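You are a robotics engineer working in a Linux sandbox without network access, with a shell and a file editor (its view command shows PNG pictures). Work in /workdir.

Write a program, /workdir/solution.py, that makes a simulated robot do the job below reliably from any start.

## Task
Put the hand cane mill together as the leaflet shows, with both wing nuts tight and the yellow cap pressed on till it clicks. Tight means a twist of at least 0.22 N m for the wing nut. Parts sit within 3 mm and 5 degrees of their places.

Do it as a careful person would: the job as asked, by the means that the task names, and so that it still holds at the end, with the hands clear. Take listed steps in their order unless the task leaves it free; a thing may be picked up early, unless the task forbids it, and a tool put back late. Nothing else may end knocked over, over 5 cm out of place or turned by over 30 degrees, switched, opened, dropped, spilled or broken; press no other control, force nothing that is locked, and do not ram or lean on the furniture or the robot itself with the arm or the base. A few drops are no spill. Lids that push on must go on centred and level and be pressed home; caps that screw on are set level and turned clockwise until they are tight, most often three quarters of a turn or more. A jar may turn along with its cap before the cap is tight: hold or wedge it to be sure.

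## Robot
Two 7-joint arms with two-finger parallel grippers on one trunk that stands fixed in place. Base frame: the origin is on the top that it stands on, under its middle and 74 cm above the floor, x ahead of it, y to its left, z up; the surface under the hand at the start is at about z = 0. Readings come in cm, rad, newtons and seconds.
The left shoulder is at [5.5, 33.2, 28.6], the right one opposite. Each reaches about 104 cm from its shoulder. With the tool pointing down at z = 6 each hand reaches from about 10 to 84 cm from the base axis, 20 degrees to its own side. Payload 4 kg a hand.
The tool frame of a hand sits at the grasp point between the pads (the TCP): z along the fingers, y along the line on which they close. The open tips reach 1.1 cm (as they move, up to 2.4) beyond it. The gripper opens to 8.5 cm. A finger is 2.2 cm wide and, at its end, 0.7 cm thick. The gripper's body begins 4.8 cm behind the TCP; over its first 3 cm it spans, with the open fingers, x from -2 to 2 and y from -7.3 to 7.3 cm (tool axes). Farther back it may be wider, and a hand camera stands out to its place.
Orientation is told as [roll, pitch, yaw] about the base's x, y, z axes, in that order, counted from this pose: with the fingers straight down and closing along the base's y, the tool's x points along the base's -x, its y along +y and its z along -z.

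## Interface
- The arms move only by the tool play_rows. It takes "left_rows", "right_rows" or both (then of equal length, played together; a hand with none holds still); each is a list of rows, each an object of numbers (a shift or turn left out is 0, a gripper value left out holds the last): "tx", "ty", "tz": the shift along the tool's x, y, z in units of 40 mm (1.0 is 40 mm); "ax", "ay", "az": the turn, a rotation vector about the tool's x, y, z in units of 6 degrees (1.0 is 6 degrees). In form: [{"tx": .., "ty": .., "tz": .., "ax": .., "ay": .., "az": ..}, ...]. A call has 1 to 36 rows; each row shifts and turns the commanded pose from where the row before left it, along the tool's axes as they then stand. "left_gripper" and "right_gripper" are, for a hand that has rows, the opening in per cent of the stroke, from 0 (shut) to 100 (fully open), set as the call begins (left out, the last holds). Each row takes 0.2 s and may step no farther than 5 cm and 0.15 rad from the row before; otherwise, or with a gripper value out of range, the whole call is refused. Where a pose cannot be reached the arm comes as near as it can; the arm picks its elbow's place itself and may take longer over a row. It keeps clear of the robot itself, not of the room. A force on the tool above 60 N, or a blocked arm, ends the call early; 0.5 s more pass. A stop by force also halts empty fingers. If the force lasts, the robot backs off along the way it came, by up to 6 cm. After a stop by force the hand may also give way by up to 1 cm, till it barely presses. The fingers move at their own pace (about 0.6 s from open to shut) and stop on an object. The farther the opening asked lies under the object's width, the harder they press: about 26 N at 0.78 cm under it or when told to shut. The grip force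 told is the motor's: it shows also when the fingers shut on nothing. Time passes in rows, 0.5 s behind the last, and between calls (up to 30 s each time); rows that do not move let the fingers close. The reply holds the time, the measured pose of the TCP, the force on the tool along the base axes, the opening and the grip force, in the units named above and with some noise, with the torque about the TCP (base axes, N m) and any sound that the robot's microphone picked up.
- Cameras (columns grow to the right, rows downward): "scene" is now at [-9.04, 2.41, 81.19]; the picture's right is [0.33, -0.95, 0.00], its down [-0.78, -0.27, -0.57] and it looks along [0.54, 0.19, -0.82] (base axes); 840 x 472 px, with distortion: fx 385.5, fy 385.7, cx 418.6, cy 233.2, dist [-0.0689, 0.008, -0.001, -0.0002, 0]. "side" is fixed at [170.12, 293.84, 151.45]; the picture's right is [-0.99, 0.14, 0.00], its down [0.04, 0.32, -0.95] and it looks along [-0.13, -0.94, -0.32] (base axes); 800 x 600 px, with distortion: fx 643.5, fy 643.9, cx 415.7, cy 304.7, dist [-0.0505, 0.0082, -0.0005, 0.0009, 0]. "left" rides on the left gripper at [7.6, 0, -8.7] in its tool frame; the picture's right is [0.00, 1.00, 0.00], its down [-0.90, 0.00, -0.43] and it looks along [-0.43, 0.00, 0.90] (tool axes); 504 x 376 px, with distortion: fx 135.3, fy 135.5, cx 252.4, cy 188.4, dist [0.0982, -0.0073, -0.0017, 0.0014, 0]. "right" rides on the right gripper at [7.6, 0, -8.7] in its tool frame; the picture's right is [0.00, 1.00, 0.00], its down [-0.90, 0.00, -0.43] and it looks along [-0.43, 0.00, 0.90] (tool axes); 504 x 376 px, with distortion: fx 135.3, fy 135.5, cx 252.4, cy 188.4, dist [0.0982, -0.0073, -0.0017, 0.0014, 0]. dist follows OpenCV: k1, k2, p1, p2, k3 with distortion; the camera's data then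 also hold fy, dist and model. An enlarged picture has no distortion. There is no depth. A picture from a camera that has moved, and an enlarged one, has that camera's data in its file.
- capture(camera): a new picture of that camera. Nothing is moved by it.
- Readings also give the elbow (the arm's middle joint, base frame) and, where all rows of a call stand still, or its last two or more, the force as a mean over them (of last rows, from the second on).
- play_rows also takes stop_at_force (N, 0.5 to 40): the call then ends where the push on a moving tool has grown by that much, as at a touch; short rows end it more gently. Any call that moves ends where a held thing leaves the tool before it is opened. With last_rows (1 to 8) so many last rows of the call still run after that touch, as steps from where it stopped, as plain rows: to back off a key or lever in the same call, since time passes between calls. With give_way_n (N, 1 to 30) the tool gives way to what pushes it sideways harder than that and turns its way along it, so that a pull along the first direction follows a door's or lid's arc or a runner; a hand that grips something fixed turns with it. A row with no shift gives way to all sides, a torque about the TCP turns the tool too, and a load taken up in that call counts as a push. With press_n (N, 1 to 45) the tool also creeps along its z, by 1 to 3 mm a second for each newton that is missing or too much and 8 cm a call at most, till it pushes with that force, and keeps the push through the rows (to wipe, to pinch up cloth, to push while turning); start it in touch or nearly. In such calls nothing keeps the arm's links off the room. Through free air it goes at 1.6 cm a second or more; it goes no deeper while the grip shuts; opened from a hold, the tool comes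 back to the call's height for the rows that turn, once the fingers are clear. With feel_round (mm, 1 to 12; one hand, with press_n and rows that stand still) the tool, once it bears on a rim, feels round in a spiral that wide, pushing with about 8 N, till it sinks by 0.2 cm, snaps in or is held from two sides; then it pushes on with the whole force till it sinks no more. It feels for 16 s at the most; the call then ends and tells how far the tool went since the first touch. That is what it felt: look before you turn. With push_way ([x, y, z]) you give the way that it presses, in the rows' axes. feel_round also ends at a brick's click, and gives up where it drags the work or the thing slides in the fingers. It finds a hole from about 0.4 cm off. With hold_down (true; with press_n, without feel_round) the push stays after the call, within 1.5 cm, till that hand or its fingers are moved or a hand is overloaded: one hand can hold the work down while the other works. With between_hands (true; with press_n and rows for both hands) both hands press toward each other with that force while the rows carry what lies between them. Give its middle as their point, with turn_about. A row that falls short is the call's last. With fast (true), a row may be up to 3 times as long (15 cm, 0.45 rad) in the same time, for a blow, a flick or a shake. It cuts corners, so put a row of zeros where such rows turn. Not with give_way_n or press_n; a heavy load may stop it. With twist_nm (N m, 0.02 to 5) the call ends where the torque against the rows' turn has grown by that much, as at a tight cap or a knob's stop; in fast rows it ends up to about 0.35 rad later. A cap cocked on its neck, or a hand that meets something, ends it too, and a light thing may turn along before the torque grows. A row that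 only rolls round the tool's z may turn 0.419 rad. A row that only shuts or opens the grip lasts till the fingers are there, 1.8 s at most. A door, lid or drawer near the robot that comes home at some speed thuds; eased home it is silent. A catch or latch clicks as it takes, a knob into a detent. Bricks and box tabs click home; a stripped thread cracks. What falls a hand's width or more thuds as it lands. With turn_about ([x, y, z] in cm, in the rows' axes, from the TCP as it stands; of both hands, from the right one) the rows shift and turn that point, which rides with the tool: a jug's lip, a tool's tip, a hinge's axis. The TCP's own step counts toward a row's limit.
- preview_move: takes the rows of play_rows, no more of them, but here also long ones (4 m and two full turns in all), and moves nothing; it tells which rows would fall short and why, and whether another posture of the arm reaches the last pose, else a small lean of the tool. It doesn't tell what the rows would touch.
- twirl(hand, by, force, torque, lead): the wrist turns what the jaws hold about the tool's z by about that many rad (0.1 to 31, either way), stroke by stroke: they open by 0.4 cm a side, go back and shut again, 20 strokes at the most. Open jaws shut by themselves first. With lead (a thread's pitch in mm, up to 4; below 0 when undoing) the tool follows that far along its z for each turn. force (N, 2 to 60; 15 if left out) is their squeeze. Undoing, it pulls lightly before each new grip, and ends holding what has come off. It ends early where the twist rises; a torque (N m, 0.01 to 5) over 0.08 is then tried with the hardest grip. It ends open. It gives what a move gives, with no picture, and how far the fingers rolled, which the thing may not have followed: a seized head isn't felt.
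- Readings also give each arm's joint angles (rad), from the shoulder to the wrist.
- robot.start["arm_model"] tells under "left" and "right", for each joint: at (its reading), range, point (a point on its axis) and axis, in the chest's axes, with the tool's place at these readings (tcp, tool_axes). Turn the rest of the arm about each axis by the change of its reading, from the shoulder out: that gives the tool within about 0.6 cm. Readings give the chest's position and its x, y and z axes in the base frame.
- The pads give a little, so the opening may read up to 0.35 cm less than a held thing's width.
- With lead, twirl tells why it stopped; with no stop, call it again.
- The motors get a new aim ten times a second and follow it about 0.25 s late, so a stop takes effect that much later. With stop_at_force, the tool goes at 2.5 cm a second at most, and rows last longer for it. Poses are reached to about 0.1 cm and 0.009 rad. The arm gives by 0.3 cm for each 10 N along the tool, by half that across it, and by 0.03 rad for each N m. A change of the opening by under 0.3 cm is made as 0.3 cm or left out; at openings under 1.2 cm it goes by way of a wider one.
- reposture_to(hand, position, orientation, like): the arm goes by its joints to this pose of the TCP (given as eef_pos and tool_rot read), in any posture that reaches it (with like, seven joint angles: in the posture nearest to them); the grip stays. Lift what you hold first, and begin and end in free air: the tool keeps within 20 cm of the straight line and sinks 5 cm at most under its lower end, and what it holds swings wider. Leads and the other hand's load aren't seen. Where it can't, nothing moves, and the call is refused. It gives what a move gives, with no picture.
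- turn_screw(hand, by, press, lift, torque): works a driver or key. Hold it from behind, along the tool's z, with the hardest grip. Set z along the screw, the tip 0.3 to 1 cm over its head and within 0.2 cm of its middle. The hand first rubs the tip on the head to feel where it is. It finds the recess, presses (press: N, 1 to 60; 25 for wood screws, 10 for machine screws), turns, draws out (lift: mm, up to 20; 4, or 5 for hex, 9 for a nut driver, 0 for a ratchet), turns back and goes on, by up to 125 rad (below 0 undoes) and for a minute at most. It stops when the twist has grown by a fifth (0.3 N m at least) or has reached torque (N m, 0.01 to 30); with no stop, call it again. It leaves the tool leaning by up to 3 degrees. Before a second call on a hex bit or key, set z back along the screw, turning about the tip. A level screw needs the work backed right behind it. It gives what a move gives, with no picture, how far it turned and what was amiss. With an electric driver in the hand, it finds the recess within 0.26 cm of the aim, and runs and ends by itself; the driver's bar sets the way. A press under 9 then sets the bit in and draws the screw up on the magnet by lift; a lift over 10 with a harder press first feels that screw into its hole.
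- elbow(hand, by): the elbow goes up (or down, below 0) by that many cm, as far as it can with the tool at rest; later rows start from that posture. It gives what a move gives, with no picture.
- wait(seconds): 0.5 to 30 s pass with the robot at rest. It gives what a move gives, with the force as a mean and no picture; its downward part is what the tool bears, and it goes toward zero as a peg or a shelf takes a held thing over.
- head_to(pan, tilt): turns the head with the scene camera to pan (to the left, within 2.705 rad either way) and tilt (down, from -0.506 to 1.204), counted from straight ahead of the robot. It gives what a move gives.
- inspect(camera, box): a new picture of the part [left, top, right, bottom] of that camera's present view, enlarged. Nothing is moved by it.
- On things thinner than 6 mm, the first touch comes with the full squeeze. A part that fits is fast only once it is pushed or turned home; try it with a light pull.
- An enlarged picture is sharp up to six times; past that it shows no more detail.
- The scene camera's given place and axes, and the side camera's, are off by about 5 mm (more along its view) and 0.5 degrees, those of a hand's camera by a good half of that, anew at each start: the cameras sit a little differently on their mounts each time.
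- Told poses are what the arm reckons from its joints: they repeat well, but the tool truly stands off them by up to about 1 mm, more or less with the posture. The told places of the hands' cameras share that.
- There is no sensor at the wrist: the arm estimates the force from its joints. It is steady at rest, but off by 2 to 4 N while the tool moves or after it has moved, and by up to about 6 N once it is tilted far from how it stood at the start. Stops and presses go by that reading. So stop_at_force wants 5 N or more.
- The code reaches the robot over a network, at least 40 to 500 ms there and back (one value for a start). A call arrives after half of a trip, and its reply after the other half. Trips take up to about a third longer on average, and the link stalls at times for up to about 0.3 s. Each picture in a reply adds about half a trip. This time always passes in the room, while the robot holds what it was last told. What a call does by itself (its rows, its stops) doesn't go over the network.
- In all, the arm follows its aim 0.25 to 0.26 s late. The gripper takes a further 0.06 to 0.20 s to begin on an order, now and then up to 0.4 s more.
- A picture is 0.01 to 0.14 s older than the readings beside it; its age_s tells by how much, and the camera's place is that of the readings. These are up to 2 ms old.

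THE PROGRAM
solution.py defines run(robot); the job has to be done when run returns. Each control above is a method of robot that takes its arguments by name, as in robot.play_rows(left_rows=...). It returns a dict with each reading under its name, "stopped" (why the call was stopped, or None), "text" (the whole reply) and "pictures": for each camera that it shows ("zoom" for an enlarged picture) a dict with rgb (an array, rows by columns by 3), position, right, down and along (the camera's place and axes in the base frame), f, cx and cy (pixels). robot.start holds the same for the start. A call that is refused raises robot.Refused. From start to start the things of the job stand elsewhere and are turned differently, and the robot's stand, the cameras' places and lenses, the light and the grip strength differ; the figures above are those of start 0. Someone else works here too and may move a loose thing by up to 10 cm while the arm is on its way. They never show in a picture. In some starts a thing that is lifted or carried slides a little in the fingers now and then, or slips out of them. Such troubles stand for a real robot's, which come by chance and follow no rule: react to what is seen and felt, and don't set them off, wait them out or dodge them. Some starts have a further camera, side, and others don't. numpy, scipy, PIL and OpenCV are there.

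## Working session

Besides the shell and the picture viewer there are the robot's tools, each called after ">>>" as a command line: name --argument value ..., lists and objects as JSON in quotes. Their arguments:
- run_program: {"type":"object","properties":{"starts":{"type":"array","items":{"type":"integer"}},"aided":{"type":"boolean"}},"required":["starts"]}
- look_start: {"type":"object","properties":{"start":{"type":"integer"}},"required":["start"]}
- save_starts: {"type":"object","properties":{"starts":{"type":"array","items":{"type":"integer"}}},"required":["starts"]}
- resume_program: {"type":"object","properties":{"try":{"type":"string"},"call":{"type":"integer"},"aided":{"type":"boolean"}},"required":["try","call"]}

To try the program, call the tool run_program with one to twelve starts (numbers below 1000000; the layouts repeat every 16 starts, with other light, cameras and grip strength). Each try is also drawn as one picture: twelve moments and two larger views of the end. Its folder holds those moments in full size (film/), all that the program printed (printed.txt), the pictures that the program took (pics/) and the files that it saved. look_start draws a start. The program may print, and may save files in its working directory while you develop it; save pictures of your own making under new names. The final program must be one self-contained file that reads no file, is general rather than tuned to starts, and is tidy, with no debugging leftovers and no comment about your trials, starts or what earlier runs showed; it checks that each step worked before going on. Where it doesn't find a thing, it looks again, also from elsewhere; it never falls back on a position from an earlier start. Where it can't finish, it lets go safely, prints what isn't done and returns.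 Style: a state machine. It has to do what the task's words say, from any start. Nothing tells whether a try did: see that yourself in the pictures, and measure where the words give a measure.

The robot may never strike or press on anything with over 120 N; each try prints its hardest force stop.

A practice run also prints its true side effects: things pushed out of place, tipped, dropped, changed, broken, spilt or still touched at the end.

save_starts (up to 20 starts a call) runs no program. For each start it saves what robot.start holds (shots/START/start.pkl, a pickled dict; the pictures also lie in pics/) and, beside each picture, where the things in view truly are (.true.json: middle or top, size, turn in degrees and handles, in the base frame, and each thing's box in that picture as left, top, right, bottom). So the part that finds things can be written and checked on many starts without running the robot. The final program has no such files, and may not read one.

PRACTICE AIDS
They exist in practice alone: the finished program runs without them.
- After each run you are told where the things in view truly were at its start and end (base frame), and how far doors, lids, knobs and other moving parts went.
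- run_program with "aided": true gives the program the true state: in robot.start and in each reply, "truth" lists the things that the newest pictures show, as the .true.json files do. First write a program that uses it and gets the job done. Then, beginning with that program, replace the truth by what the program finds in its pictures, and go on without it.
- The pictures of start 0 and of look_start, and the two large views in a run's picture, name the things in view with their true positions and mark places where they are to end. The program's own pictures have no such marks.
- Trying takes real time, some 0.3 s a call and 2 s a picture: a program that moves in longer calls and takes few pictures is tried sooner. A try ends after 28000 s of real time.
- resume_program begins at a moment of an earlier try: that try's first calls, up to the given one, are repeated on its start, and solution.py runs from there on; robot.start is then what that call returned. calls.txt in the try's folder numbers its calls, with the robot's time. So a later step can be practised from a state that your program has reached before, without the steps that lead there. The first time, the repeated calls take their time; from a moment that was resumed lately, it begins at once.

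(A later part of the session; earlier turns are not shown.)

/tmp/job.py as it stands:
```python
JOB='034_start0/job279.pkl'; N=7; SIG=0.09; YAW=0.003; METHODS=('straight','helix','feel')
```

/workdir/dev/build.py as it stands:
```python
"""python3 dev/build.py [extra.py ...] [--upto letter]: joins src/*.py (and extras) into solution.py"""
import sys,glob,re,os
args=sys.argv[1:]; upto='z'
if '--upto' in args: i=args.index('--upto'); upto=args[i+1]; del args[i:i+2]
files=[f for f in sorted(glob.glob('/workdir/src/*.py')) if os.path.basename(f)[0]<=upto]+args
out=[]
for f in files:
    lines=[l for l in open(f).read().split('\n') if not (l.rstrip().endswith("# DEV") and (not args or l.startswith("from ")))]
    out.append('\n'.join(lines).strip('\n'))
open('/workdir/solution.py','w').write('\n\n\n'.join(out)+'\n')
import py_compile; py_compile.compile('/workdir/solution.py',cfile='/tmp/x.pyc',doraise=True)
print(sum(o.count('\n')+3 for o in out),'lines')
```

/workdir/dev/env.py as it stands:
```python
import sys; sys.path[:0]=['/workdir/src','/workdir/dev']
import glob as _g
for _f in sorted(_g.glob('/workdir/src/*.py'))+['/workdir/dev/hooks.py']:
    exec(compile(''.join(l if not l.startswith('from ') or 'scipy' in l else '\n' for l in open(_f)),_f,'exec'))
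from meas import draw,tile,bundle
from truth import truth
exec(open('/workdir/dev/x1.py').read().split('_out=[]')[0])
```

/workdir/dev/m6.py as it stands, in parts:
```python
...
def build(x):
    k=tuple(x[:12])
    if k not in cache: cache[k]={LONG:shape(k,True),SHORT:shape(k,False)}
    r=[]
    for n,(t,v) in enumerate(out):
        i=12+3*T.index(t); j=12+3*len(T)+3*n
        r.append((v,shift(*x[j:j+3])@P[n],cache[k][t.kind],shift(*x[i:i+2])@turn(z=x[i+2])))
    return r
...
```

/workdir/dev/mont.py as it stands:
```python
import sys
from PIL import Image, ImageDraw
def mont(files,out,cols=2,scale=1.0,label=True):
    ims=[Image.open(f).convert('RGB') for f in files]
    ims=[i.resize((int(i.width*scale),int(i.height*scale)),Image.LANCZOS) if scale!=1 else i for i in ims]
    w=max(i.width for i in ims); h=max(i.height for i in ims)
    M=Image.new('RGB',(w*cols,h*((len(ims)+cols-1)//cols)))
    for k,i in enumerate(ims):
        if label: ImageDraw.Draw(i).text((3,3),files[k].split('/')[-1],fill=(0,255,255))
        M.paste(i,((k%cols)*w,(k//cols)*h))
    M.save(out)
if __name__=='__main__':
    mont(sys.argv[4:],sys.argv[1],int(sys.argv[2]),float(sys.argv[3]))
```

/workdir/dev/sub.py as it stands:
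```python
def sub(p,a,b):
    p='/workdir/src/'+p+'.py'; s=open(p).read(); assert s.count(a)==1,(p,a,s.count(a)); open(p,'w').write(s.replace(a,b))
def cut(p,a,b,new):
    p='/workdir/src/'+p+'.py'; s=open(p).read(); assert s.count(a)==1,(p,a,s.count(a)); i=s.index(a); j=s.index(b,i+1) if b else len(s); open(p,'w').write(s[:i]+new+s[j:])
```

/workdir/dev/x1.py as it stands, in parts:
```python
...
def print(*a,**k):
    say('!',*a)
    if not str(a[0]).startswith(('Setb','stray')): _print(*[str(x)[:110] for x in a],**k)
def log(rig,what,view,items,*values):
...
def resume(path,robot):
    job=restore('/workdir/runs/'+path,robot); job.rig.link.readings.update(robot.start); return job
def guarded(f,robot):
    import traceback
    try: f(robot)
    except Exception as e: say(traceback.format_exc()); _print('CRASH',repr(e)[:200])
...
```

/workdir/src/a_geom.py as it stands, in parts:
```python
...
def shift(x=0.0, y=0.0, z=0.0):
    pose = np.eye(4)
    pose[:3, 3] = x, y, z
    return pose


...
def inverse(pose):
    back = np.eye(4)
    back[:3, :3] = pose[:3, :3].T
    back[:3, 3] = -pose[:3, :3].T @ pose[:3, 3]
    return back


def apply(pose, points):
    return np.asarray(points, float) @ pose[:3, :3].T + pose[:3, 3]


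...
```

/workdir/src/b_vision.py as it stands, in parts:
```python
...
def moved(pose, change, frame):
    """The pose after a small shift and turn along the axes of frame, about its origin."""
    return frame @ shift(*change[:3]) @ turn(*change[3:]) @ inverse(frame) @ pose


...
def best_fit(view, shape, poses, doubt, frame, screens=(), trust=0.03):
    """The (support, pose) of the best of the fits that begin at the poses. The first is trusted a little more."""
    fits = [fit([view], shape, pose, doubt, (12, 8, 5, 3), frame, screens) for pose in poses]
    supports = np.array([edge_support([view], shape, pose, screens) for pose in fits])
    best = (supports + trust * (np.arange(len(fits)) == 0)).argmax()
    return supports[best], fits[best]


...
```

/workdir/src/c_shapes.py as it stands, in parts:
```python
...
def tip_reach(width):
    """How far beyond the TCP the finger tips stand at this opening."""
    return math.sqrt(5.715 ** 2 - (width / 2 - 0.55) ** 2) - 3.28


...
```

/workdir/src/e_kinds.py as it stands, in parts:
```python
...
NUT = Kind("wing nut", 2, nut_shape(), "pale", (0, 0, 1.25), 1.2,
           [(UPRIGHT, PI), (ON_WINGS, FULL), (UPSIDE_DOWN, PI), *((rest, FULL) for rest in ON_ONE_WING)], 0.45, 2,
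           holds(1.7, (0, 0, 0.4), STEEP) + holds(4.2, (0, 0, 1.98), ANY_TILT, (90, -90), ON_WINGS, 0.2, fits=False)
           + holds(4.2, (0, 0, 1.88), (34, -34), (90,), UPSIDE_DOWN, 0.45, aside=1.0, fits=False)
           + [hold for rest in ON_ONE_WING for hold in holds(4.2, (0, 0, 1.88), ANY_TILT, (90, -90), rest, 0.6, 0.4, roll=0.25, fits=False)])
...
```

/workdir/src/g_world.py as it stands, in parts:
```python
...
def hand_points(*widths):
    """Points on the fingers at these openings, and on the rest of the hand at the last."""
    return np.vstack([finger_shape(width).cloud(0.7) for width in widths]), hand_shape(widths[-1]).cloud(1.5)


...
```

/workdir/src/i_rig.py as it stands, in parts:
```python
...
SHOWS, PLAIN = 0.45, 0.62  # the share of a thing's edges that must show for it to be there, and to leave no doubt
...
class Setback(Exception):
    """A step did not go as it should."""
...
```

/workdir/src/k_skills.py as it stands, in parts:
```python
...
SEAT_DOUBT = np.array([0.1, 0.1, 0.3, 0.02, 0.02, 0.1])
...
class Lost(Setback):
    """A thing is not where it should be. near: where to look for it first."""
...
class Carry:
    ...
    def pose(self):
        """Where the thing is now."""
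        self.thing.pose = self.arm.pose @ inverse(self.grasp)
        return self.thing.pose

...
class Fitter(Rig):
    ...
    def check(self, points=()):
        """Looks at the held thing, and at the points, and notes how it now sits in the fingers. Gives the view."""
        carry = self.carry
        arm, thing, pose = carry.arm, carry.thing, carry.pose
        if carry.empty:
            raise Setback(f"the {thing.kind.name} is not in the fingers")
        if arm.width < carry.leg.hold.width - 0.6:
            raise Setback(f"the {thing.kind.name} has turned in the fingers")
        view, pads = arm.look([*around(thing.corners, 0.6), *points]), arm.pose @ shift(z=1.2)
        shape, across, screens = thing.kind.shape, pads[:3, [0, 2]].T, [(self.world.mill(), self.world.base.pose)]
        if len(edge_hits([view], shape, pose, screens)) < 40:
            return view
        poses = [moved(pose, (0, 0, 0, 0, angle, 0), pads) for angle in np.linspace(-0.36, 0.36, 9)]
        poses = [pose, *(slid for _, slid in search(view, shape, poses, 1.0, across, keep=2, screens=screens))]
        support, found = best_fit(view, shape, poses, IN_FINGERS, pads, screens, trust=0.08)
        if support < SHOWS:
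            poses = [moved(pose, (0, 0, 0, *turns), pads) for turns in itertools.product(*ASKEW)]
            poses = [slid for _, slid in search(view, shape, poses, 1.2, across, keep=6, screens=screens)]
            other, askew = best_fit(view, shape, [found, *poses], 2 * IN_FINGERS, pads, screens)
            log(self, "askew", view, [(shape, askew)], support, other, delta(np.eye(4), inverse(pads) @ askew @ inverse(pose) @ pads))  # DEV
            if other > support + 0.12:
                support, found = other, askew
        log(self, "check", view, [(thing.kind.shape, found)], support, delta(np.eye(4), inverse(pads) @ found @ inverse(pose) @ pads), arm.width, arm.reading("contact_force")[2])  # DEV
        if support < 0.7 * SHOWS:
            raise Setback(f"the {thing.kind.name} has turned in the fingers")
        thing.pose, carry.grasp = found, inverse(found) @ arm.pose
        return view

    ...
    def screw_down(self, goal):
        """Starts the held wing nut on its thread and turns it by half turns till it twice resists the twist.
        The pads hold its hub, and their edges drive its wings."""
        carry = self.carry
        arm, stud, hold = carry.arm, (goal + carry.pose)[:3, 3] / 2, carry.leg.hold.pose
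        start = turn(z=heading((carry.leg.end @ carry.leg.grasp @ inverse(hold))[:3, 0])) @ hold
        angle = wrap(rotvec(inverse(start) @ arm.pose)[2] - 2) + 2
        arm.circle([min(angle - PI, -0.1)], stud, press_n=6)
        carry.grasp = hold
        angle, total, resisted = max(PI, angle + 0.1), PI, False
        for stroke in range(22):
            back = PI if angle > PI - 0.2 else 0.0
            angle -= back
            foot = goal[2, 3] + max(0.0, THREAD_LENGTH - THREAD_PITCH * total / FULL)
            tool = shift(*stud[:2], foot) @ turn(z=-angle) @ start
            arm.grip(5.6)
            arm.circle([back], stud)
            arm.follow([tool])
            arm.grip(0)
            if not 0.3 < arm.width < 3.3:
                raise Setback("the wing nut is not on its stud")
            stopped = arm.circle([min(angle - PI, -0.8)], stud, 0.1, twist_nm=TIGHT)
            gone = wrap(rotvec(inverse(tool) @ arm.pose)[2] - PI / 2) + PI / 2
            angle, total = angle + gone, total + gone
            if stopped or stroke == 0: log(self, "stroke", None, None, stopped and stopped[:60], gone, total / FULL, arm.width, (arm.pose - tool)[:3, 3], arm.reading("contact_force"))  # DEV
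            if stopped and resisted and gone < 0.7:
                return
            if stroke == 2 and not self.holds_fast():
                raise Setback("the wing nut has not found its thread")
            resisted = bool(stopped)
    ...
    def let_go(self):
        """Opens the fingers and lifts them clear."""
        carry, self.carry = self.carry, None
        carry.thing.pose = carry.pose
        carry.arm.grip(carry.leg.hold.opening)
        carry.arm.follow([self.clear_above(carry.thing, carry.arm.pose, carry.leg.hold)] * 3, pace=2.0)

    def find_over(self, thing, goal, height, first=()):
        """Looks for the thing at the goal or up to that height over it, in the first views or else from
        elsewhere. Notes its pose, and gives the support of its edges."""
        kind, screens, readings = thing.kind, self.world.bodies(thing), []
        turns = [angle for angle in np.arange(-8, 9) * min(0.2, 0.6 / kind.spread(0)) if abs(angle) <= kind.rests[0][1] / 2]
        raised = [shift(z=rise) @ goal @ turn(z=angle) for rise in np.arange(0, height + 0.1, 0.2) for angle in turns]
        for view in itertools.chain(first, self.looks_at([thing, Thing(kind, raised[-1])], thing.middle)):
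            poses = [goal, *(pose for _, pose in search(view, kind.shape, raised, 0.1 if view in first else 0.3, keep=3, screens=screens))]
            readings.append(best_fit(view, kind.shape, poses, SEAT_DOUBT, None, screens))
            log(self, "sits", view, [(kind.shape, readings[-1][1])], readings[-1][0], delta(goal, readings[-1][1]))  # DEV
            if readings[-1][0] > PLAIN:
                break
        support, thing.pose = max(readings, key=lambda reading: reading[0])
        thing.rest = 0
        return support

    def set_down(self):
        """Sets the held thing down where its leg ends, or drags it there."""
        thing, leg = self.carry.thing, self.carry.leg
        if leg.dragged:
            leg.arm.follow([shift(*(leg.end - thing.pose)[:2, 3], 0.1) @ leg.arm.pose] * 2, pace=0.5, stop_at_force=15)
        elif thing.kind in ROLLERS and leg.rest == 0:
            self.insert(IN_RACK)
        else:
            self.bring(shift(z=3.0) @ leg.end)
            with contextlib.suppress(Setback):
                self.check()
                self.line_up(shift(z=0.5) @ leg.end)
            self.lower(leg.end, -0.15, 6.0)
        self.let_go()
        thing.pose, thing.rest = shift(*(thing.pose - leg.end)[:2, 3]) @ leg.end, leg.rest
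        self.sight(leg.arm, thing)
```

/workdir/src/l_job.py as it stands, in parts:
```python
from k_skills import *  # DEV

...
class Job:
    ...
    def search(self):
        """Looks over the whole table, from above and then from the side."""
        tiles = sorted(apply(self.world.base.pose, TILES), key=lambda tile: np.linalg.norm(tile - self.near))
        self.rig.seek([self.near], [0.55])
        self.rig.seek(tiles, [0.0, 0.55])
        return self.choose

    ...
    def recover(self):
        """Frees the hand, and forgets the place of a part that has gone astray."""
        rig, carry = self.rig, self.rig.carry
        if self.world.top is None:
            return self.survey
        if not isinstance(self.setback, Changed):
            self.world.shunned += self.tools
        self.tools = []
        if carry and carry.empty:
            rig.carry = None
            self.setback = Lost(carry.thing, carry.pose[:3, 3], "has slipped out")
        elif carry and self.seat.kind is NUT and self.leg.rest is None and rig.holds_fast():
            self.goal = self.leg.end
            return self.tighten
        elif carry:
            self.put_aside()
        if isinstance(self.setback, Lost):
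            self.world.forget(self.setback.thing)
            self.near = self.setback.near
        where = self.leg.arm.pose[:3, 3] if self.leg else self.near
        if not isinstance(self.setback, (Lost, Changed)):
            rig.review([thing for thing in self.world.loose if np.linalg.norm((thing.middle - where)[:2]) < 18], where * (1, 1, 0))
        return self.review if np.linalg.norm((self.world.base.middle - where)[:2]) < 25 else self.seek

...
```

```bash
cd /workdir; cat src/g_world.py
```

```text
from f_find import *  # DEV


# ----------------------------------------------------------------------------------------------
# What stands on the table, and the ways over it
# ----------------------------------------------------------------------------------------------
COLUMN = Shape().lathe([(5.0, 0), (5.0, 60)], 16, False)  # the foot and upper link of an arm
MAST = Shape().lathe([(7.0, 0), (7.0, 60)], 16, False)
MARGINS = (0.25, 0.6, 1.2, 2.5)
MAY_MOVE = 10.0  # how far someone else may have moved a loose thing
UNSEEN_HEIGHT = 28.0  # what is kept clear while the table isn't known


@functools.lru_cache(64)
def hand_points(*widths):
    """Points on the fingers at these openings, and on the rest of the hand at the last."""
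    return np.vstack([finger_shape(width).cloud(0.7) for width in widths]), hand_shape(widths[-1]).cloud(1.5)


class Relief:
    """The heights of the bodies over the table, widened by each of the margins."""
    CELL, CORNER, SIZE = 0.2, np.array([-40.0, -100.0]), (800, 1050)

    def __init__(self, bodies, floor=0.0, margins=MARGINS):
        solids = [apply(pose, corners) for shape, pose in bodies for corners in shape.corners]
        self.heights = np.full((len(margins), *self.SIZE), floor, np.float32)
        for corners in sorted(solids, key=lambda corners: corners[:, 2].max()):
            top = max(floor, float(corners[:, 2].max()))
            outline = cv2.convexHull(np.round((corners[:, 1::-1] - self.CORNER[::-1]) / self.CELL * 8).astype(np.int32))
            for heights, margin in zip(self.heights, margins):
                cv2.fillConvexPoly(heights, outline, top, shift=3)
                cv2.polylines(heights, [outline], True, top, math.ceil(2 * margin / self.CELL - 0.01), shift=3)

    def clearances(self, poses, points):
        """For each margin, pose and point, how high the point stays over the heights."""
        placed = np.asarray(poses, np.float32)[:, :3] @ np.c_[points, np.ones(len(points))].T.astype(np.float32)
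        x, y = (np.clip((placed[:, k] - self.CORNER[k]) / self.CELL + 0.5, 0, self.SIZE[k] - 1).astype(int) for k in (0, 1))
        return placed[:, 2] - self.heights[:, x, y]

    def gaps(self, poses, points):
        """For each margin and pose, the least of the points' clearances."""
        return np.hstack([self.clearances(poses[start:start + 200], points).min(2) for start in range(0, len(poses), 200)])

    def crowding(self, poses, *widths):
        """What it costs to lower the hand to each pose: more the closer it comes to anything, infinite where it touches."""
        fingers, hand = (self.gaps(poses, points) for points in hand_points(*widths))
        costs = (fingers[1] < 0.1) + 0.3 * (fingers[2] < 0.1) + (hand[2] < 1.0) + 0.3 * (hand[3] < 2.0)
        return np.where((fingers[0] < 0.1) | (hand[1] < 0.4), np.inf, costs)

    def free_spots(self, outline, count=20):
        """The places within the outline that have the most room round them."""
        within = np.zeros(self.SIZE, np.uint8)
        cv2.fillConvexPoly(within, ((outline - self.CORNER) / self.CELL)[:, ::-1].astype(np.int32), 1)
        free, inside = (cv2.distanceTransform(mask, cv2.DIST_L2, 5) * self.CELL for mask in (np.uint8(self.heights[0] == 0), within))
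        room, spots = np.minimum(free, 2 * inside - 2.0), []
        while len(spots) < count and room.max() > 4.0:
            cell = np.unravel_index(room.argmax(), room.shape)
            spots.append(self.CORNER + np.array(cell) * self.CELL)
            cv2.circle(room, (int(cell[1]), int(cell[0])), round(11 / self.CELL), 0, -1)
        return spots


class World:
    """All that is known of the table."""

    def __init__(self, arms):
        self.arms = arms
        self.robot = [(MAST, shift()), *((COLUMN, shift(*arm.shoulder[:2])) for arm in arms)]
        self.base = self.rack = self.leaflet = None
        self.loose, self.seated = [], {}  # the seated parts by their seats
        self.top = None  # the outline of what is known to be table, once it has been looked over
        self.shunned = []  # poses of the tool at which something went wrong

    @property
    def things(self):
        return [thing for thing in (self.base, self.rack, self.leaflet, *self.loose, *self.seated.values()) if thing]

    def missing(self):
        """The kinds of the things that have not been found, one entry for each."""
        return [kind for kind in (RACK, *PARTS) for _ in range(kind.count - sum(thing.kind is kind for thing in self.things))]

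    def note_top(self):
        feet = np.vstack([apply(self.base.pose, rectangle(25, 20, 0)), *(thing.corners for thing in self.things)])
        self.top = cv2.convexHull(feet[feet[:, 2] < 1.0, :2].astype(np.float32))[:, 0]

    def on_top(self, points):
        return all(cv2.pointPolygonTest(self.top, (float(x), float(y)), False) > 0 for x, y, _ in points)

    def sort_rollers(self):
        """Lets the loose roller that looks the longest count as the long one."""
        rollers = sorted((thing for thing in self.loose if thing.kind in ROLLERS), key=lambda roller: -roller.longness)
        seated = [thing.kind for thing in self.seated.values()]
        kinds = [kind for kind in ROLLERS for _ in range(kind.count - seated.count(kind))]
        for roller, kind in zip(rollers, kinds[-len(rollers):] if rollers and rollers[0].longness < 0 else kinds):
            roller.kind = kind

    def forget(self, thing):
        self.loose = [other for other in self.loose if other is not thing]
        self.seated = {seat: other for seat, other in self.seated.items() if other is not thing}
        self.rack = None if thing is self.rack else self.rack

    def unsecured(self):
        """The seated parts that a knock could unseat: those with nothing over them, till the plate is on."""
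        seated = list(self.seated.values())
        if any(thing.kind is PLATE for thing in seated):
            return []
        return [thing for thing in seated if not any(np.linalg.norm((other.middle - thing.middle)[:2]) < 1
                                                     and other.middle[2] > thing.middle[2] for other in seated)]

    def bodies(self, without=None):
        return [*self.robot, *(thing.body for thing in self.things if thing is not without)]

    def mill(self):
        """The base with what is seated on it, as one shape in the base's frame."""
        shape = Shape().add(BASE.shape, np.eye(4))
        for thing in self.seated.values():
            shape.add(thing.kind.shape, inverse(self.base.pose) @ thing.pose)
        return shape

    def relief(self, without=None):
        return Relief(self.bodies(without), UNSEEN_HEIGHT if self.top is None else 0.0)

    def route(self, arm, goal, widths, load=None):
        """The poses of a short and clear way to above the goal (straight up, then across), or None."""
        relief = self.relief(load)
        maybe = Relief([thing.body for thing in self.loose if thing is not load], margins=(MAY_MOVE,))
        points = list(hand_points(*widths))
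        if load:
            points.append(apply(inverse(arm.pose) @ load.pose, load.kind.cloud))
        points, ways = np.vstack(points), []
        for level, hump in itertools.product((0, 10, 15, 20, 25, 30, 35, 41, 48), (0, 0.2, 0.45)):
            start, end = arm.raised(arm.pose, level), arm.raised(goal, level)
            length = start[2, 3] - arm.pose[2, 3] + end[2, 3] - goal[2, 3] + 60 * hump
            if ways and length > min(cost for cost, _ in ways):
                continue
            poses = np.array(arm.swing(start, end, hump))
            gaps = relief.gaps(np.linspace(poses[:-1], poses[1:], 2, False, axis=1).reshape(-1, 4, 4), points)
            if gaps[0].min() > min(0.0, gaps[0, 0] - 0.3):
                near, strain = (gaps < np.array(MARGINS)[:, None]).sum(1), np.maximum(0, 0.1 - arm.postures(poses)[1]).sum()
                cost = length + near @ (3000, 300, 30, 8) + 10 * (maybe.gaps(poses, points) < 1.0).sum() + 200 * strain
                ways.append((cost, [start, start, *poses, end]))
        return min(ways, key=lambda way: way[0], default=(0, None))[1]
```

```bash
cd /workdir; grep -hE "left the tool|heard" runs/04[0-5]*/log.txt | grep -v snap | sed -E 's/^[0-9]+ \* [0-9.]+ //; s/row [0-9]+/row N/; s/; the commanded.*//' | sort | uniq -c | sort -rn | head -20; grep -c CHOOSE runs/045*/log.txt
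```

```text
     36 stopped in row N (left hand): the held thing left the tool
     20 ! Setback: the left arm was stopped in row N (left hand): the held thing left the tool
     14 heard: thud
      6 stopped in row N (right hand): the held thing left the tool
      4 ! Setback: the right arm was stopped in row N (right hand): the held thing left the tool
      1 heard: thud, thud, thud, thud
runs/045_start20/log.txt:20
runs/045_start29/log.txt:24
runs/045_start30/log.txt:26
runs/045_start33/log.txt:26
runs/045_start34/log.txt:21
runs/045_start37/log.txt:33
runs/045_start38/log.txt:30
runs/045_start39/log.txt:23
```

```bash
cd /workdir; for d in runs/03[5-9]* runs/04[0-5]*; do l=$(grep -hE "Not fitted|put together" $d/log.txt 2>/dev/null | tail -1 | cut -c1-60); n=$(grep -c "left the tool; the comm" $d/log.txt 2>/dev/null); echo "$(basename $d) slips=$n ${l:2}"; done; sed -n 1,400p runs/045_start38/log.txt | grep -B3 -A1 "left the tool; the" | cut -c1-150 | tail -24
```

```text
035_start11 slips= 
036_start11 slips=0 
037_start0 slips=0 
038_start0 slips=4 Not fitted: wing nut, gear, gear, gear, crank, cap
038_start15 slips=0 
038_start4 slips=0 The mill is put together.
038_start8 slips=0 Not fitted: plate, bush, bush, bush, wing nut, wing nut, g
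039_start17 slips=2 The mill is put together.
039_start18 slips=2 Not fitted: wing nut, gear, gear, gear, crank, cap
039_start19 slips=0 Not fitted: crank, cap
039_start21 slips=7 Not fitted: crank, cap
039_start22 slips=0 Not fitted: long roller, short roller, short roller, plate
039_start23 slips=0 Not fitted: gear, crank, cap
040_start23 slips= 
041_start23 slips= 
042_start17 slips=4 The mill is put together.
042_start21 slips=7 Not fitted: wing nut, gear, gear, gear, crank, cap
042_start22 slips=5 Not fitted: wing nut, gear, gear, gear, crank, cap
042_start23 slips=3 Not fitted: cane guide, long roller, short roller, short r
042_start25 slips=0 The mill is put together.
042_start26 slips=2 The mill is put together.
043_start24 slips=6 The mill is put together.
043_start27 slips=1 The mill is put together.
043_start28 slips=3 The mill is put together.
043_start29 slips=3 Not fitted: bush, wing nut, wing nut, gear, gear, gear, cr
043_start30 slips=2 Not fitted: cane guide, long roller, short roller, short r
043_start31 slips=3 The mill is put together.
043_start32 slips=1 The mill is put together.
043_start35 slips=2 The mill is put together.
044_start24 slips= 
045_start20 slips=1 Not fitted: wing nut, gear, gear, gear, crank, cap
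045_start29 slips=0 The mill is put together.
045_start30 slips=6 The mill is put together.
045_start33 slips=2 The mill is put together.
045_start34 slips=0 The mill is put together.
045_start37 slips=8 The mill is put together.
045_start38 slips=6 Not fitted: cap
045_start39 slips=1 The mill is put together.
164 longness short roller -54.54
165 down [.05 -.02 -.07 .56 -.03 -.17]
167 * 434.9 stopped in row 4 (left hand): the held thing left the tool; the commanded pose is now the measured one
! Setback: the short roller is not in the fingers
--
196 CHOOSE 7 plate 5.27 ('plate', '[33.9 23.1 .70]', 'left', False, 20, 0, None) 508.00
201 sight 0.87 [.00 .01 -.00 -.00 -.00 -.32]
202 down [-.02 .04 -.05 -.21 .19 -.24]
204 * 532.5 stopped in row 3 (left hand): the held thing left the tool; the commanded pose is now the measured one
! Setback: the plate does not lift freely
--
365 down [-.03 .05 .00 .08 -.64 -.78]
368 check 0.78 [-.03 -.03 .05 -.29 1.4 4.1] 1.69 1.60
369 * 938.4 heard: thud
369 * 938.4 stopped in row 5 (left hand): the held thing left the tool; the commanded pose is now the measured one
! Setback: the left arm was stopped in row 5 (left hand): the held thing left the tool; the commanded pose is now the measured one
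375 seek 0.00 [28.3 76.6 .00] []
--
672 down [-.08 -.04 -.03 .30 .20 -.00]
675 check 0.82 [-.10 .02 .09 -.08 -2.0 .60] 2.44 2.90
676 * 1789.3 heard: thud
676 * 1789.3 stopped in row 35 (left hand): the held thing left the tool; the commanded pose is now the measured one
! Setback: the left arm was stopped in row 35 (left hand): the held thing left the tool; the commanded pose is now the measured one
677 * 1794.0 heard: thud, thud, thud, thud
```

```bash
cd /workdir; cat > dev/t_slips.py <<'E'
import glob,re,sys
for d in sorted(glob.glob('/workdir/runs/0[345]*')):
    try: L=open(d+'/log.txt').read().splitlines()
    except: continue
    if int(d.split('/')[-1][:3])<int(sys.argv[1]): continue
    out=[];what='';prev='';pos=None
    for i,l in enumerate(L):
        w=l.split()
        if len(w)>1 and w[1]=='CHOOSE':
            m=re.search(r"\('([a-z ]+)', '\[(.*?)\]'",l)
            if m: what=m.group(1); pos=[float(x) for x in m.group(2).split()]
        if 'left the tool; the' in l and w[0].isdigit():
            nxt=next((re.search(r"\('([a-z ]+)', '\[(.*?)\]'.*, (\w+), (\w+)\)",k) for k in L[i:] if 'CHOOSE' in k),None)
            dist='?'
            if nxt and nxt.group(1)==what:
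                p=[float(x) for x in nxt.group(2).split()]; dist='%.0f'%((p[0]-pos[0])**2+(p[1]-pos[1])**2)**.5
            out.append(f"{what.split()[-1]}:{prev}/r{re.search(r'row (\d+)',l).group(1)}/{dist}")
        if len(w)>1 and w[0].isdigit() and w[1]!='*' : prev=w[1]
    if out: print(d.split('/')[-1],' '.join(out))
E
python3 dev/t_slips.py 38 2>&1 | head -40
```

```text
038_start0 bush:down/r4/5 bush:untwisted/r20/11 nut:down/r5/0
039_start17 roller:down/r4/0 nut:down/r4/2
039_start18 nut:check/r19/57
039_start21 nut:check/r11/12 nut:down/r4/1 gear:check/r5/1 gear:check/r12/8
042_start17 bush:down/r4/11 bush:down/r4/0 nut:check/r8/12
042_start21 plate:check/r5/1 nut:down/r4/1 nut:check/r8/4 nut:down/r4/1 nut:down/r4/2
042_start22 bush:check/r5/11 nut:check/r5/23 nut:down/r4/0
042_start23 bush:down/r4/0 guide:check/r14/19
042_start26 nut:check/r3/57
043_start24 roller:check/r8/0 nut:elbow/r4/23 cap:check/r16/9
043_start27 nut:down/r2/2
043_start28 bush:check/r4/1 nut:down/r2/0
043_start29 bush:CHOOSE/r3/0 bush:CHOOSE/r2/?
043_start30 guide:lower/r13/21
043_start31 bush:down/r2/10 nut:check/r6/3
043_start32 nut:down/r1/2
043_start35 nut:check/r12/19
045_start20 nut:down/r1/?
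045_start30 nut:check/r13/23 nut:check/r11/8 gear:check/r7/0
045_start33 nut:pull/r12/64 nut:pull/r15/64
045_start37 bush:check/r8/24 roller:check/r11/22 gear:check/r6/2 crank:check/r8/15
045_start38 roller:down/r4/0 plate:down/r3/3 nut:check/r5/21 cap:check/r35/?
045_start39 roller:down/r3/0
```

```bash
cd /workdir; cat > dev/t_slips2.py <<'E'
import glob,re,sys,collections
C=collections.defaultdict(lambda:[0,0,0])
for d in sorted(glob.glob('/workdir/runs/0[345]*')):
    try: L=open(d+'/log.txt').read().splitlines()
    except: continue
    if int(d.split('/')[-1][:3])<int(sys.argv[1]): continue
    key=None;prev=''
    for i,l in enumerate(L):
        w=l.split()
        if len(w)>1 and w[1]=='CHOOSE':
            m=re.search(r"\('([a-z ]+)', '\[(.*?)\]', '(\w+)', (\w+), (\d+), (\w+), (\w+)\)",l)
            key=m and (m.group(1),m.group(6),m.group(4), int(m.group(5))//15*15 if 'nut' in m.group(1) else '')
        if key and len(w)>1 and w[1]=='down': C[key][0]+=1
        if key and 'left the tool; the' in l and w[0].isdigit() and prev!='pull': C[key][1 if prev=='down' else 2]+=1
        if len(w)>1 and w[0].isdigit() and w[1]!='*' : prev=w[1]
for k in sorted(C,key=str): print(k,C[k])
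E
python3 dev/t_slips2.py 39
```

```text
('bush', '0', 'False', '') [155, 3, 4]
('bush', '0', 'True', '') [1, 0, 0]
('bush', '1', 'False', '') [8, 1, 0]
('bush', '2', 'False', '') [8, 0, 1]
('bush', '3', 'False', '') [8, 0, 0]
('cane guide', '0', 'False', '') [28, 0, 2]
('cane guide', '1', 'False', '') [1, 0, 0]
('cane guide', 'None', 'False', '') [1, 0, 0]
('cap', '0', 'False', '') [23, 0, 2]
('cap', '2', 'False', '') [2, 0, 0]
('crank', '0', 'False', '') [20, 0, 1]
('crank', '0', 'True', '') [1, 0, 0]
('gear', '0', 'False', '') [67, 0, 4]
('long roller', '0', 'False', '') [25, 0, 0]
('long roller', '1', 'False', '') [1, 0, 0]
('plate', '0', 'False', '') [28, 1, 1]
('plate', '0', 'True', '') [8, 0, 0]
('short roller', '0', 'False', '') [58, 3, 2]
('short roller', '1', 'False', '') [18, 0, 0]
('short roller', '1', 'True', '') [2, 0, 0]
('wing nut', '0', 'False', 0) [52, 1, 4]
('wing nut', '1', 'False', 0) [17, 1, 3]
('wing nut', '1', 'False', 15) [10, 2, 1]
('wing nut', '1', 'False', 30) [3, 1, 0]
('wing nut', '1', 'False', 45) [45, 1, 3]
('wing nut', '1', 'True', 0) [1, 0, 0]
('wing nut', '1', 'True', 15) [2, 0, 0]
('wing nut', '1', 'True', 30) [1, 0, 0]
('wing nut', '2', 'False', 30) [2, 1, 0]
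('wing nut', '2', 'True', 15) [1, 0, 0]
('wing nut', '3', 'False', 0) [1, 0, 0]
('wing nut', '3', 'False', 30) [2, 0, 1]
('wing nut', '3', 'False', 45) [3, 0, 0]
('wing nut', '3', 'True', 15) [1, 0, 0]
('wing nut', '4', 'False', 0) [1, 0, 0]
('wing nut', '4', 'False', 30) [4, 2, 0]
('wing nut', '4', 'False', 45) [1, 0, 0]
('wing nut', 'None', 'False', 0) [1, 0, 0]
('wing nut', 'None', 'False', 30) [1, 1, 0]
('wing nut', 'None', 'False', 45) [3, 0, 0]
```

```bash
cd /workdir; grep -n "def finger_shape" -B12 -A16 src/c_shapes.py; cat > /tmp/t.py <<'E'
exec(open('/workdir/dev/t_plan.py').read().split("if __name__")[0])
for r,(rest,_) in enumerate(NUT.rests):
    print('rest',r,'tips',apply(rest,[(2.06,0,1.83),(-2.06,0,1.83),(1.81,0,2.5),(1.7,0,.54)])[:,2].round(2))
    for i,h in enumerate(NUT.holds):
        t=rest@h.pose
        if abs(t[2,1])<h.roll and t[2,2]<-math.cos(h.lean) and (i%2==0 or i<5):
            low=apply(t,hand_points(h.width,h.opening)[0])[:,2].min()
            p=apply(inverse(h.pose),[(2.06,0,1.83)])[0]
            if low>0.1: print('  ',i,h.width,'lean',round(math.degrees(math.acos(-t[2,2]))),'low %.2f'%low,'x %.2f inset %.2f'%(p[0],tip_reach(h.width)-p[2]))
E
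python3 /tmp/t.py | head -70
```

```text
106-        shape.hull([(x + back, y, z) for x, z in strip for y in (-21, 21) for back in (0, 0.2)], False)
107-    for side in (-1, 1):
108-        shape.outline([(0, -21, 0.5), (0, 21, 0.5), *LEAFLET_TOP], side * unit((-26, 0, 15)))
109-    return shape
110-
111-
112-def tip_reach(width):
113-    """How far beyond the TCP the finger tips stand at this opening."""
114-    return math.sqrt(5.715 ** 2 - (width / 2 - 0.55) ** 2) - 3.28
115-
116-
117-@functools.lru_cache(64)
118:def finger_shape(width):
119-    """The fingers in the tool frame."""
120-    shape, tip, half = Shape(), tip_reach(width), width / 2
121-    face = [(side * 1.1, tip - 3.75) for side in (-1, 1)]
122-    face += [(side * 0.55 * (1 + math.cos(angle)), tip - 0.55 * (1 - math.sin(angle)))
123-             for side in (-1, 1) for angle in np.linspace(0, PI / 2, 4)]
124-    for side in (-1, 1):
125-        for layer in ((0.002, 0.15), (0.152, 0.65)):
126-            shape.hull([(x, side * (half + y), z) for x, z in face for y in layer])
127-        shape.box((-1.9, 1.9), (side * (half + 0.1), side * (half + 2.5)), (tip - 6, tip - 4.0), False)
128-        shape.box((-0.7, 0.7), (side * (half + 0.66), side * (half + 1.3)), (tip - 4, tip - 0.7), False)
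129-    return shape
130-
131-
132-def palm_shape():
133-    return Shape().box((-2, 2), (-3.8, 3.8), (-8.8, -4.8))
134-
rest 0 tips [1.83 1.83 2.5  0.54]
   0 1.7 lean 0 low 0.40 x -2.06 inset 1.43
   1 1.7 lean 20 low 0.53 x -1.88 inset 1.97
   2 1.7 lean 20 low 0.53 x -2.00 inset 0.56
   3 1.7 lean 40 low 0.43 x -1.51 inset 2.50
   4 1.7 lean 40 low 0.43 x -1.65 inset -0.14
   16 4.2 lean 58 low 0.24 x -0.79 inset 0.38
   20 4.2 lean 45 low 0.26 x -0.88 inset 0.59
   30 4.2 lean 55 low 0.50 x -0.69 inset 0.13
   34 4.2 lean 40 low 0.52 x -0.91 inset 0.35
   38 4.2 lean 27 low 0.62 x -1.01 inset 0.59
   46 4.2 lean 55 low 0.50 x -0.16 inset 0.90
   50 4.2 lean 40 low 0.52 x -0.20 inset 0.95
   54 4.2 lean 27 low 0.62 x -0.18 inset 1.02
rest 1 tips [0.51 0.51 0.25 1.01]
   6 4.2 lean 0 low 0.25 x 0.14 inset 0.26
   8 4.2 lean 20 low 0.38 x -0.21 inset 0.12
   10 4.2 lean 20 low 0.38 x 0.47 inset 0.21
   12 4.2 lean 40 low 0.28 x -0.58 inset 0.19
   14 4.2 lean 40 low 0.28 x 0.79 inset 0.37
   16 4.2 lean 55 low 0.25 x -0.79 inset 0.38
   18 4.2 lean 47 low 0.26 x 0.88 inset 0.47
   20 4.2 lean 68 low 0.25 x -0.88 inset 0.59
   22 4.2 lean 33 low 0.49 x -0.37 inset -0.13
rest 2 tips [0.67 0.67 0.   1.96]
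   22 4.2 lean 34 low 0.23 x -0.37 inset -0.13
rest 3 tips [0.28 1.21 0.27 0.48]
   24 4.2 lean 0 low 0.14 x 0.09 inset 0.14
   26 4.2 lean 20 low 0.27 x -0.30 inset 0.02
   28 4.2 lean 20 low 0.27 x 0.47 inset 0.08
   30 4.2 lean 40 low 0.17 x -0.69 inset 0.13
   32 4.2 lean 40 low 0.17 x 0.83 inset 0.25
   34 4.2 lean 55 low 0.14 x -0.91 inset 0.35
   36 4.2 lean 47 low 0.15 x 0.93 inset 0.36
   38 4.2 lean 68 low 0.14 x -1.01 inset 0.59
rest 4 tips [1.21 0.28 1.09 1.24]
   40 4.2 lean 0 low 0.14 x 0.01 inset 1.07
   42 4.2 lean 20 low 0.27 x -0.06 inset 0.92
   44 4.2 lean 20 low 0.27 x 0.07 inset 0.93
   46 4.2 lean 40 low 0.17 x -0.16 inset 0.90
   48 4.2 lean 40 low 0.17 x 0.17 inset 0.91
   50 4.2 lean 55 low 0.14 x -0.20 inset 0.95
   52 4.2 lean 47 low 0.15 x 0.19 inset 0.93
   54 4.2 lean 68 low 0.14 x -0.18 inset 1.02
```

```bash
cd /workdir; cat > /tmp/e.py <<'E'
exec(open('/workdir/dev/sub.py').read())
sub('k_skills','''        if support < SHOWS:
            poses = [moved(pose, (0, 0, 0, *turns), pads)''','''        if support < PLAIN:
            poses = [moved(pose, (0, 0, 0, *turns), pads)''')
sub('k_skills','''        arm, stud, hold = carry.arm, (goal + carry.pose)[:3, 3] / 2, carry.leg.hold.pose
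''','''        arm, hold, stud = carry.arm, carry.leg.hold.pose, goal[:3, 3] + np.clip((carry.pose - goal)[:3, 3] / 2, -0.1, 0.1)
''')
sub('k_skills','''                raise Setback("the wing nut is not on its stud")
''','''                self.let_go()
                raise Lost(carry.thing, stud, "is not on its stud")
''')
sub('k_skills','''            readings.append(best_fit(view, kind.shape, poses, SEAT_DOUBT, None, screens))
''','''            support, pose = best_fit(view, kind.shape, poses, SEAT_DOUBT, None, screens)
            readings.append((support * (pose[2, 3] > goal[2, 3] - 0.45), pose))
''')
sub('l_job','''            self.goal = self.leg.end
''','''            self.goal = shift(*(carry.pose - self.leg.end)[:2, 3]) @ self.leg.end
''')
sub('e_kinds','ON_WINGS, 0.2, fits=False)','ON_WINGS, 0.32, fits=False)')
E
python3 /tmp/e.py; grep -n "" runs/045_start20/log.txt | sed -n 8,22p | cut -c1-160; cat dev/r.py; ls runs/045_start20/job*
```

```text
8:61 * 147.0 stopped in row 1 (left hand): the held thing left the tool; the commanded pose is now the measured one
9:! Setback: the wing nut is not in the fingers
10:68 seek 0.00 [49.2 38.2 .00] []
11:68 CHOOSE 0 bush 0.00 ('bush', '[60.7 -3.6 1.5]', 'right', False, 0, 0, None) 157.80
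12:73 sight 0.89 [.08 -.03 .00 .00 .00 .00]
13:74 down [.01 .02 -.05 -.00 .10 .02]
14:77 check 0.84 [.03 -.00 -.07 -.02 -.05 .08] 3.16 -2.50
15:80 check 0.92 [.02 -.00 -.03 .10 -.07 -.20] 3.16 -0.10
16:80 aim 0.94 [.06 -.04 .02 -.00 .00 -.21]
17:81 line 1 [-.03 .03 -.04 -.16 -.30 .40]
18:82 lower True 0.07
19:85 sits 0.90 [.03 .05 .09 -.07 -.07 1.0]
20:85 CHOOSE 1 bush 0.24 ('bush', '[58.6 -11.1 1.5]', 'left', False, 20, 0, None) 198.50
21:90 sight 0.89 [.06 -.11 .00 .00 -.00 -.00]
22:91 down [.03 -.04 -.02 -.00 .31 .00]
def run(robot):
    def f(robot):
        job=resume(JOB,robot); job.run(job.choose)
    guarded(f,robot)
runs/045_start20/job056.pkl
runs/045_start20/job068.pkl
runs/045_start20/job085.pkl
runs/045_start20/job102.pkl
runs/045_start20/job117.pkl
runs/045_start20/job135.pkl
runs/045_start20/job150.pkl
runs/045_start20/job168.pkl
runs/045_start20/job185.pkl
runs/045_start20/job203.pkl
runs/045_start20/job224.pkl
runs/045_start20/job249.pkl
runs/045_start20/job270.pkl
runs/045_start20/job289.pkl
runs/045_start20/job308.pkl
runs/045_start20/job325.pkl
runs/045_start20/job408.pkl
runs/045_start20/job416.pkl
runs/045_start20/job422.pkl
runs/045_start20/job428.pkl
```

```bash
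cd /workdir; cat > dev/r.py <<'E'
def run(robot):
    def f(robot):
        job=resume(JOB,robot); count=[0]; real=job.choose
        def choose():
            count[0]+=1
            return real() if count[0]<=globals().get('LIMIT',999) else None
        job.choose=choose; job.run(job.choose)
    guarded(f,robot)
E
cat > dev/res.sh <<'E'
#!/bin/bash
# dev/res.sh try call [limit] : build a solution that resumes the job snapshot
echo "JOB='$1/job$(printf %03d $2).pkl'; LIMIT=${3:-999}" > /tmp/job.py; python3 /workdir/dev/build.py dev/hooks.py dev/x1.py /tmp/job.py dev/r.py
E
dev/res.sh 045_start20 56 2; sed -n 1,7p runs/045_start20/log.txt | cut -c1-160; grep -n "CHOOSE" runs/045_start20/log.txt | tail -5 | cut -c1-150; ls runs/045_start20/*sight.jpg | tail -3;  ls runs/045_start20/*review.jpg | tail -3
```

```text
2164 lines
5 base 0.85
5 twisted left [.73 .16 2.0 1.4 -.15 1.8 .28] [22.2 58.2 46.0]
7 untwisted [-.86 -.02 .14 1.4 .00 1.8 .01] [22.3 58.2 46.0]
56 survey 14 18 [] [0.92, 0.95]
56 CHOOSE 0 bush 19.86 ('wing nut', '[49.4 37.2 .73]', 'left', False, 20, 1, 4) 132.40
59 sight 0.78 [.04 -.05 .00 -.00 .00 -.46]
60 down [-.08 -.03 -.00 .19 .30 .69]
165:325 CHOOSE 11 wing nut 0.60 ('wing nut', '[55.5 3.4 1.3]', 'right', False, 0, 0, None) 747.10
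178:408 CHOOSE 12 wing nut inf ('wing nut', '[48.5 36.8 1.3]', 'left', False, 180, 2, None) 961.60
181:416 CHOOSE 12 wing nut inf ('wing nut', '[48.5 36.8 1.2]', 'left', False, 180, 2, None) 981.60
184:422 CHOOSE 12 wing nut inf ('wing nut', '[48.5 36.8 1.3]', 'left', False, 180, 2, None) 994.10
187:428 CHOOSE 12 wing nut inf ('wing nut', '[48.5 36.8 1.2]', 'left', False, 180, 2, None) 1006.60
runs/045_start20/311_sight.jpg
runs/045_start20/325_sight.jpg
runs/045_start20/330_sight.jpg
runs/045_start20/224_review.jpg
```

>>> resume_program --try "045_start20" --call 56

```text
start 20: the program ran to its end; ended at 133 s after 0 calls; force stops 0; side effects: none; picture: runs/046_start20/film.png
truly, at the start (base frame, cm): flanged bush middle [60.8, -3.6, 1.3], turned 84.0 degrees; flanged bush middle [31.2, 11.9, 1.3], turned 48.0 degrees; flanged bush middle [46.4, -20.6, 1.3], turned 160.0 degrees; flanged bush middle [47.3, -7.0, 1.3], turned -171.0 degrees; flanged bush middle [53.6, -4.0, 1.3], turned -99.0 degrees; flanged bush middle [58.6, -11.1, 1.3], turned -158.0 degrees; short-shaft roller middle [37.4, -23.2, 2.6], turned 72.0 degrees; gear middle [24.9, 39.1, 1.2], turned -91.0 degrees; long-shaft roller middle [38.2, 7.3, 9.4], turned 168.0 degrees; gear middle [42.3, 67.4, 1.2], turned 88.0 degrees; short-shaft roller middle [53.8, 4.6, 7.7], turned -151.0 degrees; gear middle [29.4, 53.5, 1.2], turned 156.0 degrees; bearing plate middle [57.7, 30.3, 0.7], turned 88.0 degrees; crank middle [26.4, 69.6, 3.9], turned 53.0 degrees; cane guide middle [51.1, 64.9, 4.5], turned 104.0 degrees; wing nut middle [41.0, 56.0, 0.7], turned -173.0 degrees
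truly, at the end (base frame, cm): flanged bush middle [60.8, -3.6, 1.3], turned 84.0 degrees; flanged bush middle [31.2, 11.9, 1.3], turned 48.0 degrees; flanged bush middle [46.4, -20.6, 1.3], turned 160.0 degrees; flanged bush middle [47.3, -7.0, 1.3], turned -171.0 degrees; flanged bush middle [53.6, -4.0, 1.3], turned -99.0 degrees; flanged bush middle [58.6, -11.1, 1.3], turned -158.0 degrees; short-shaft roller middle [37.4, -23.2, 2.6], turned 72.0 degrees; gear middle [24.9, 39.1, 1.2], turned -91.0 degrees; long-shaft roller middle [38.2, 7.3, 9.4], turned 168.0 degrees; gear middle [42.3, 67.4, 1.2], turned 88.0 degrees; short-shaft roller middle [53.8, 4.6, 7.7], turned -151.0 degrees; gear middle [29.4, 53.5, 1.2], turned 156.0 degrees; bearing plate middle [57.7, 30.3, 0.7], turned 88.0 degrees; crank middle [26.4, 69.6, 3.9], turned 53.0 degrees; cane guide middle [51.1, 64.9, 4.5], turned 104.0 degrees; wing nut middle [41.0, 56.0, 0.7], turned -173.0 degrees
CRASH AttributeError("Can't get local object 'run.<locals>.f.<locals>.choose'")
```

```bash
cd /workdir; cat > dev/r.py <<'E'
_save,_count=save_job,[0]
def save_job(job):
    _save(job); _count[0]+=1
    if _count[0]>LIMIT: raise StopIteration('limit')
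def run(robot):
    def f(robot):
        job=resume(JOB,robot); job.run(job.choose)
    guarded(f,robot)
E
dev/res.sh 045_start20 56 2
```

```text
2164 lines
```

>>> resume_program --try "045_start20" --call 56

```text
start 20: the program ran to its end; ended at 208 s after 29 calls; force stops 0; side effects: none; picture: runs/047_start20/film.png
truly, at the start (base frame, cm): flanged bush middle [60.8, -3.6, 1.3], turned 84.0 degrees; flanged bush middle [31.2, 11.9, 1.3], turned 48.0 degrees; flanged bush middle [46.4, -20.6, 1.3], turned 160.0 degrees; flanged bush middle [47.3, -7.0, 1.3], turned -171.0 degrees; flanged bush middle [53.6, -4.0, 1.3], turned -99.0 degrees; flanged bush middle [58.6, -11.1, 1.3], turned -158.0 degrees; short-shaft roller middle [37.4, -23.2, 2.6], turned 72.0 degrees; gear middle [24.9, 39.1, 1.2], turned -91.0 degrees; long-shaft roller middle [38.2, 7.3, 9.4], turned 168.0 degrees; gear middle [42.3, 67.4, 1.2], turned 88.0 degrees; short-shaft roller middle [53.8, 4.6, 7.7], turned -151.0 degrees; gear middle [29.4, 53.5, 1.2], turned 156.0 degrees; bearing plate middle [57.7, 30.3, 0.7], turned 88.0 degrees; crank middle [26.4, 69.6, 3.9], turned 53.0 degrees; cane guide middle [51.1, 64.9, 4.5], turned 104.0 degrees; wing nut middle [41.0, 56.0, 0.7], turned -173.0 degrees
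truly, at the end (base frame, cm): flanged bush middle [40.0, 25.1, 4.6], turned 115.0 degrees; flanged bush middle [31.2, 11.9, 1.3], turned 48.0 degrees; flanged bush middle [46.4, -20.6, 1.3], turned 160.0 degrees; flanged bush middle [47.3, -7.0, 1.3], turned -171.0 degrees; short-shaft roller middle [37.4, -23.2, 2.6], turned 72.0 degrees; gear middle [24.9, 39.1, 1.2], turned -91.0 degrees; long-shaft roller middle [38.2, 7.3, 9.4], turned 168.0 degrees; gear middle [42.3, 67.4, 1.2], turned 88.0 degrees; short-shaft roller middle [53.8, 4.6, 7.7], turned -151.0 degrees; gear middle [29.4, 53.5, 1.2], turned 156.0 degrees; bearing plate middle [57.7, 30.3, 0.7], turned 88.0 degrees; crank middle [26.4, 69.6, 3.9], turned 53.0 degrees; cane guide middle [51.1, 64.9, 4.5], turned 104.0 degrees; wing nut middle [41.0, 56.0, 0.7], turned -173.0 degrees; wing nut middle [52.1, 52.6, 0.7], turned -79.0 degrees; shaft cap middle [35.8, 75.1, 1.1], turned -121.0 degrees
CRASH StopIteration('limit')
```

```bash
cd /workdir; cut -c1-160 runs/047_start20/log.txt | head -14; ls runs/047_start20/*.jpg | head -8; python3 dev/mont.py /tmp/m.jpg 2 0.6 runs/047_start20/0{59,63}_*.jpg 2>&1 | tail -1
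```

```text
56 CHOOSE 0 bush 19.86 ('wing nut', '[49.4 37.2 .73]', 'left', False, 20, 1, 4) 132.50
59 sight 0.80 [.04 -.04 .00 -.00 .00 -.62]
60 down [.03 .02 .07 -.66 -.21 -.06]
! Setback: the wing nut has turned in the fingers
65 lower True 1.04
68 sight 0.31 [.97 -1.0 .00 .00 -.00 13.0]
68 other 0.82 1 [.95 -.92 .31 25.3 -28.5 25.0]
! Setback: the wing nut lies another way
68 CHOOSE 0 bush 0.00 ('bush', '[60.7 -3.6 1.5]', 'right', False, 0, 0, None) 162.00
73 sight 0.89 [.07 -.04 .00 .00 .00 .00]
74 down [.01 .01 .02 .70 .20 -.68]
77 check 0.86 [.00 -.00 -.09 .01 -.25 .13] 3.16 -0.30
80 check 0.91 [.02 -.00 -.03 -.01 -.15 -.04] 3.16 -0.40
80 aim 0.94 [.05 -.02 .02 -.00 .00 -.02]
runs/047_start20/059_sight.jpg
runs/047_start20/068_other.jpg
runs/047_start20/068_sight.jpg
runs/047_start20/073_sight.jpg
runs/047_start20/077_check.jpg
runs/047_start20/080_aim.jpg
runs/047_start20/080_check.jpg
runs/047_start20/085_sits.jpg
FileNotFoundError: [Errno 2] No such file or directory: 'runs/047_start20/063_*.jpg'
```

```bash
cd /workdir; python3 dev/mont.py /tmp/m.jpg 2 0.7 runs/047_start20/059_sight.jpg runs/047_start20/068_other.jpg; grep -n "^6[0-5]" runs/047_start20/calls.txt | cut -c1-260
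```

```text
60:60 145.0 s play_rows
61:61 146.2 s play_rows
62:62 148.4 s play_rows
63:63 153.0 s play_rows
64:64 157.1 s play_rows
65:65 159.8 s play_rows
```

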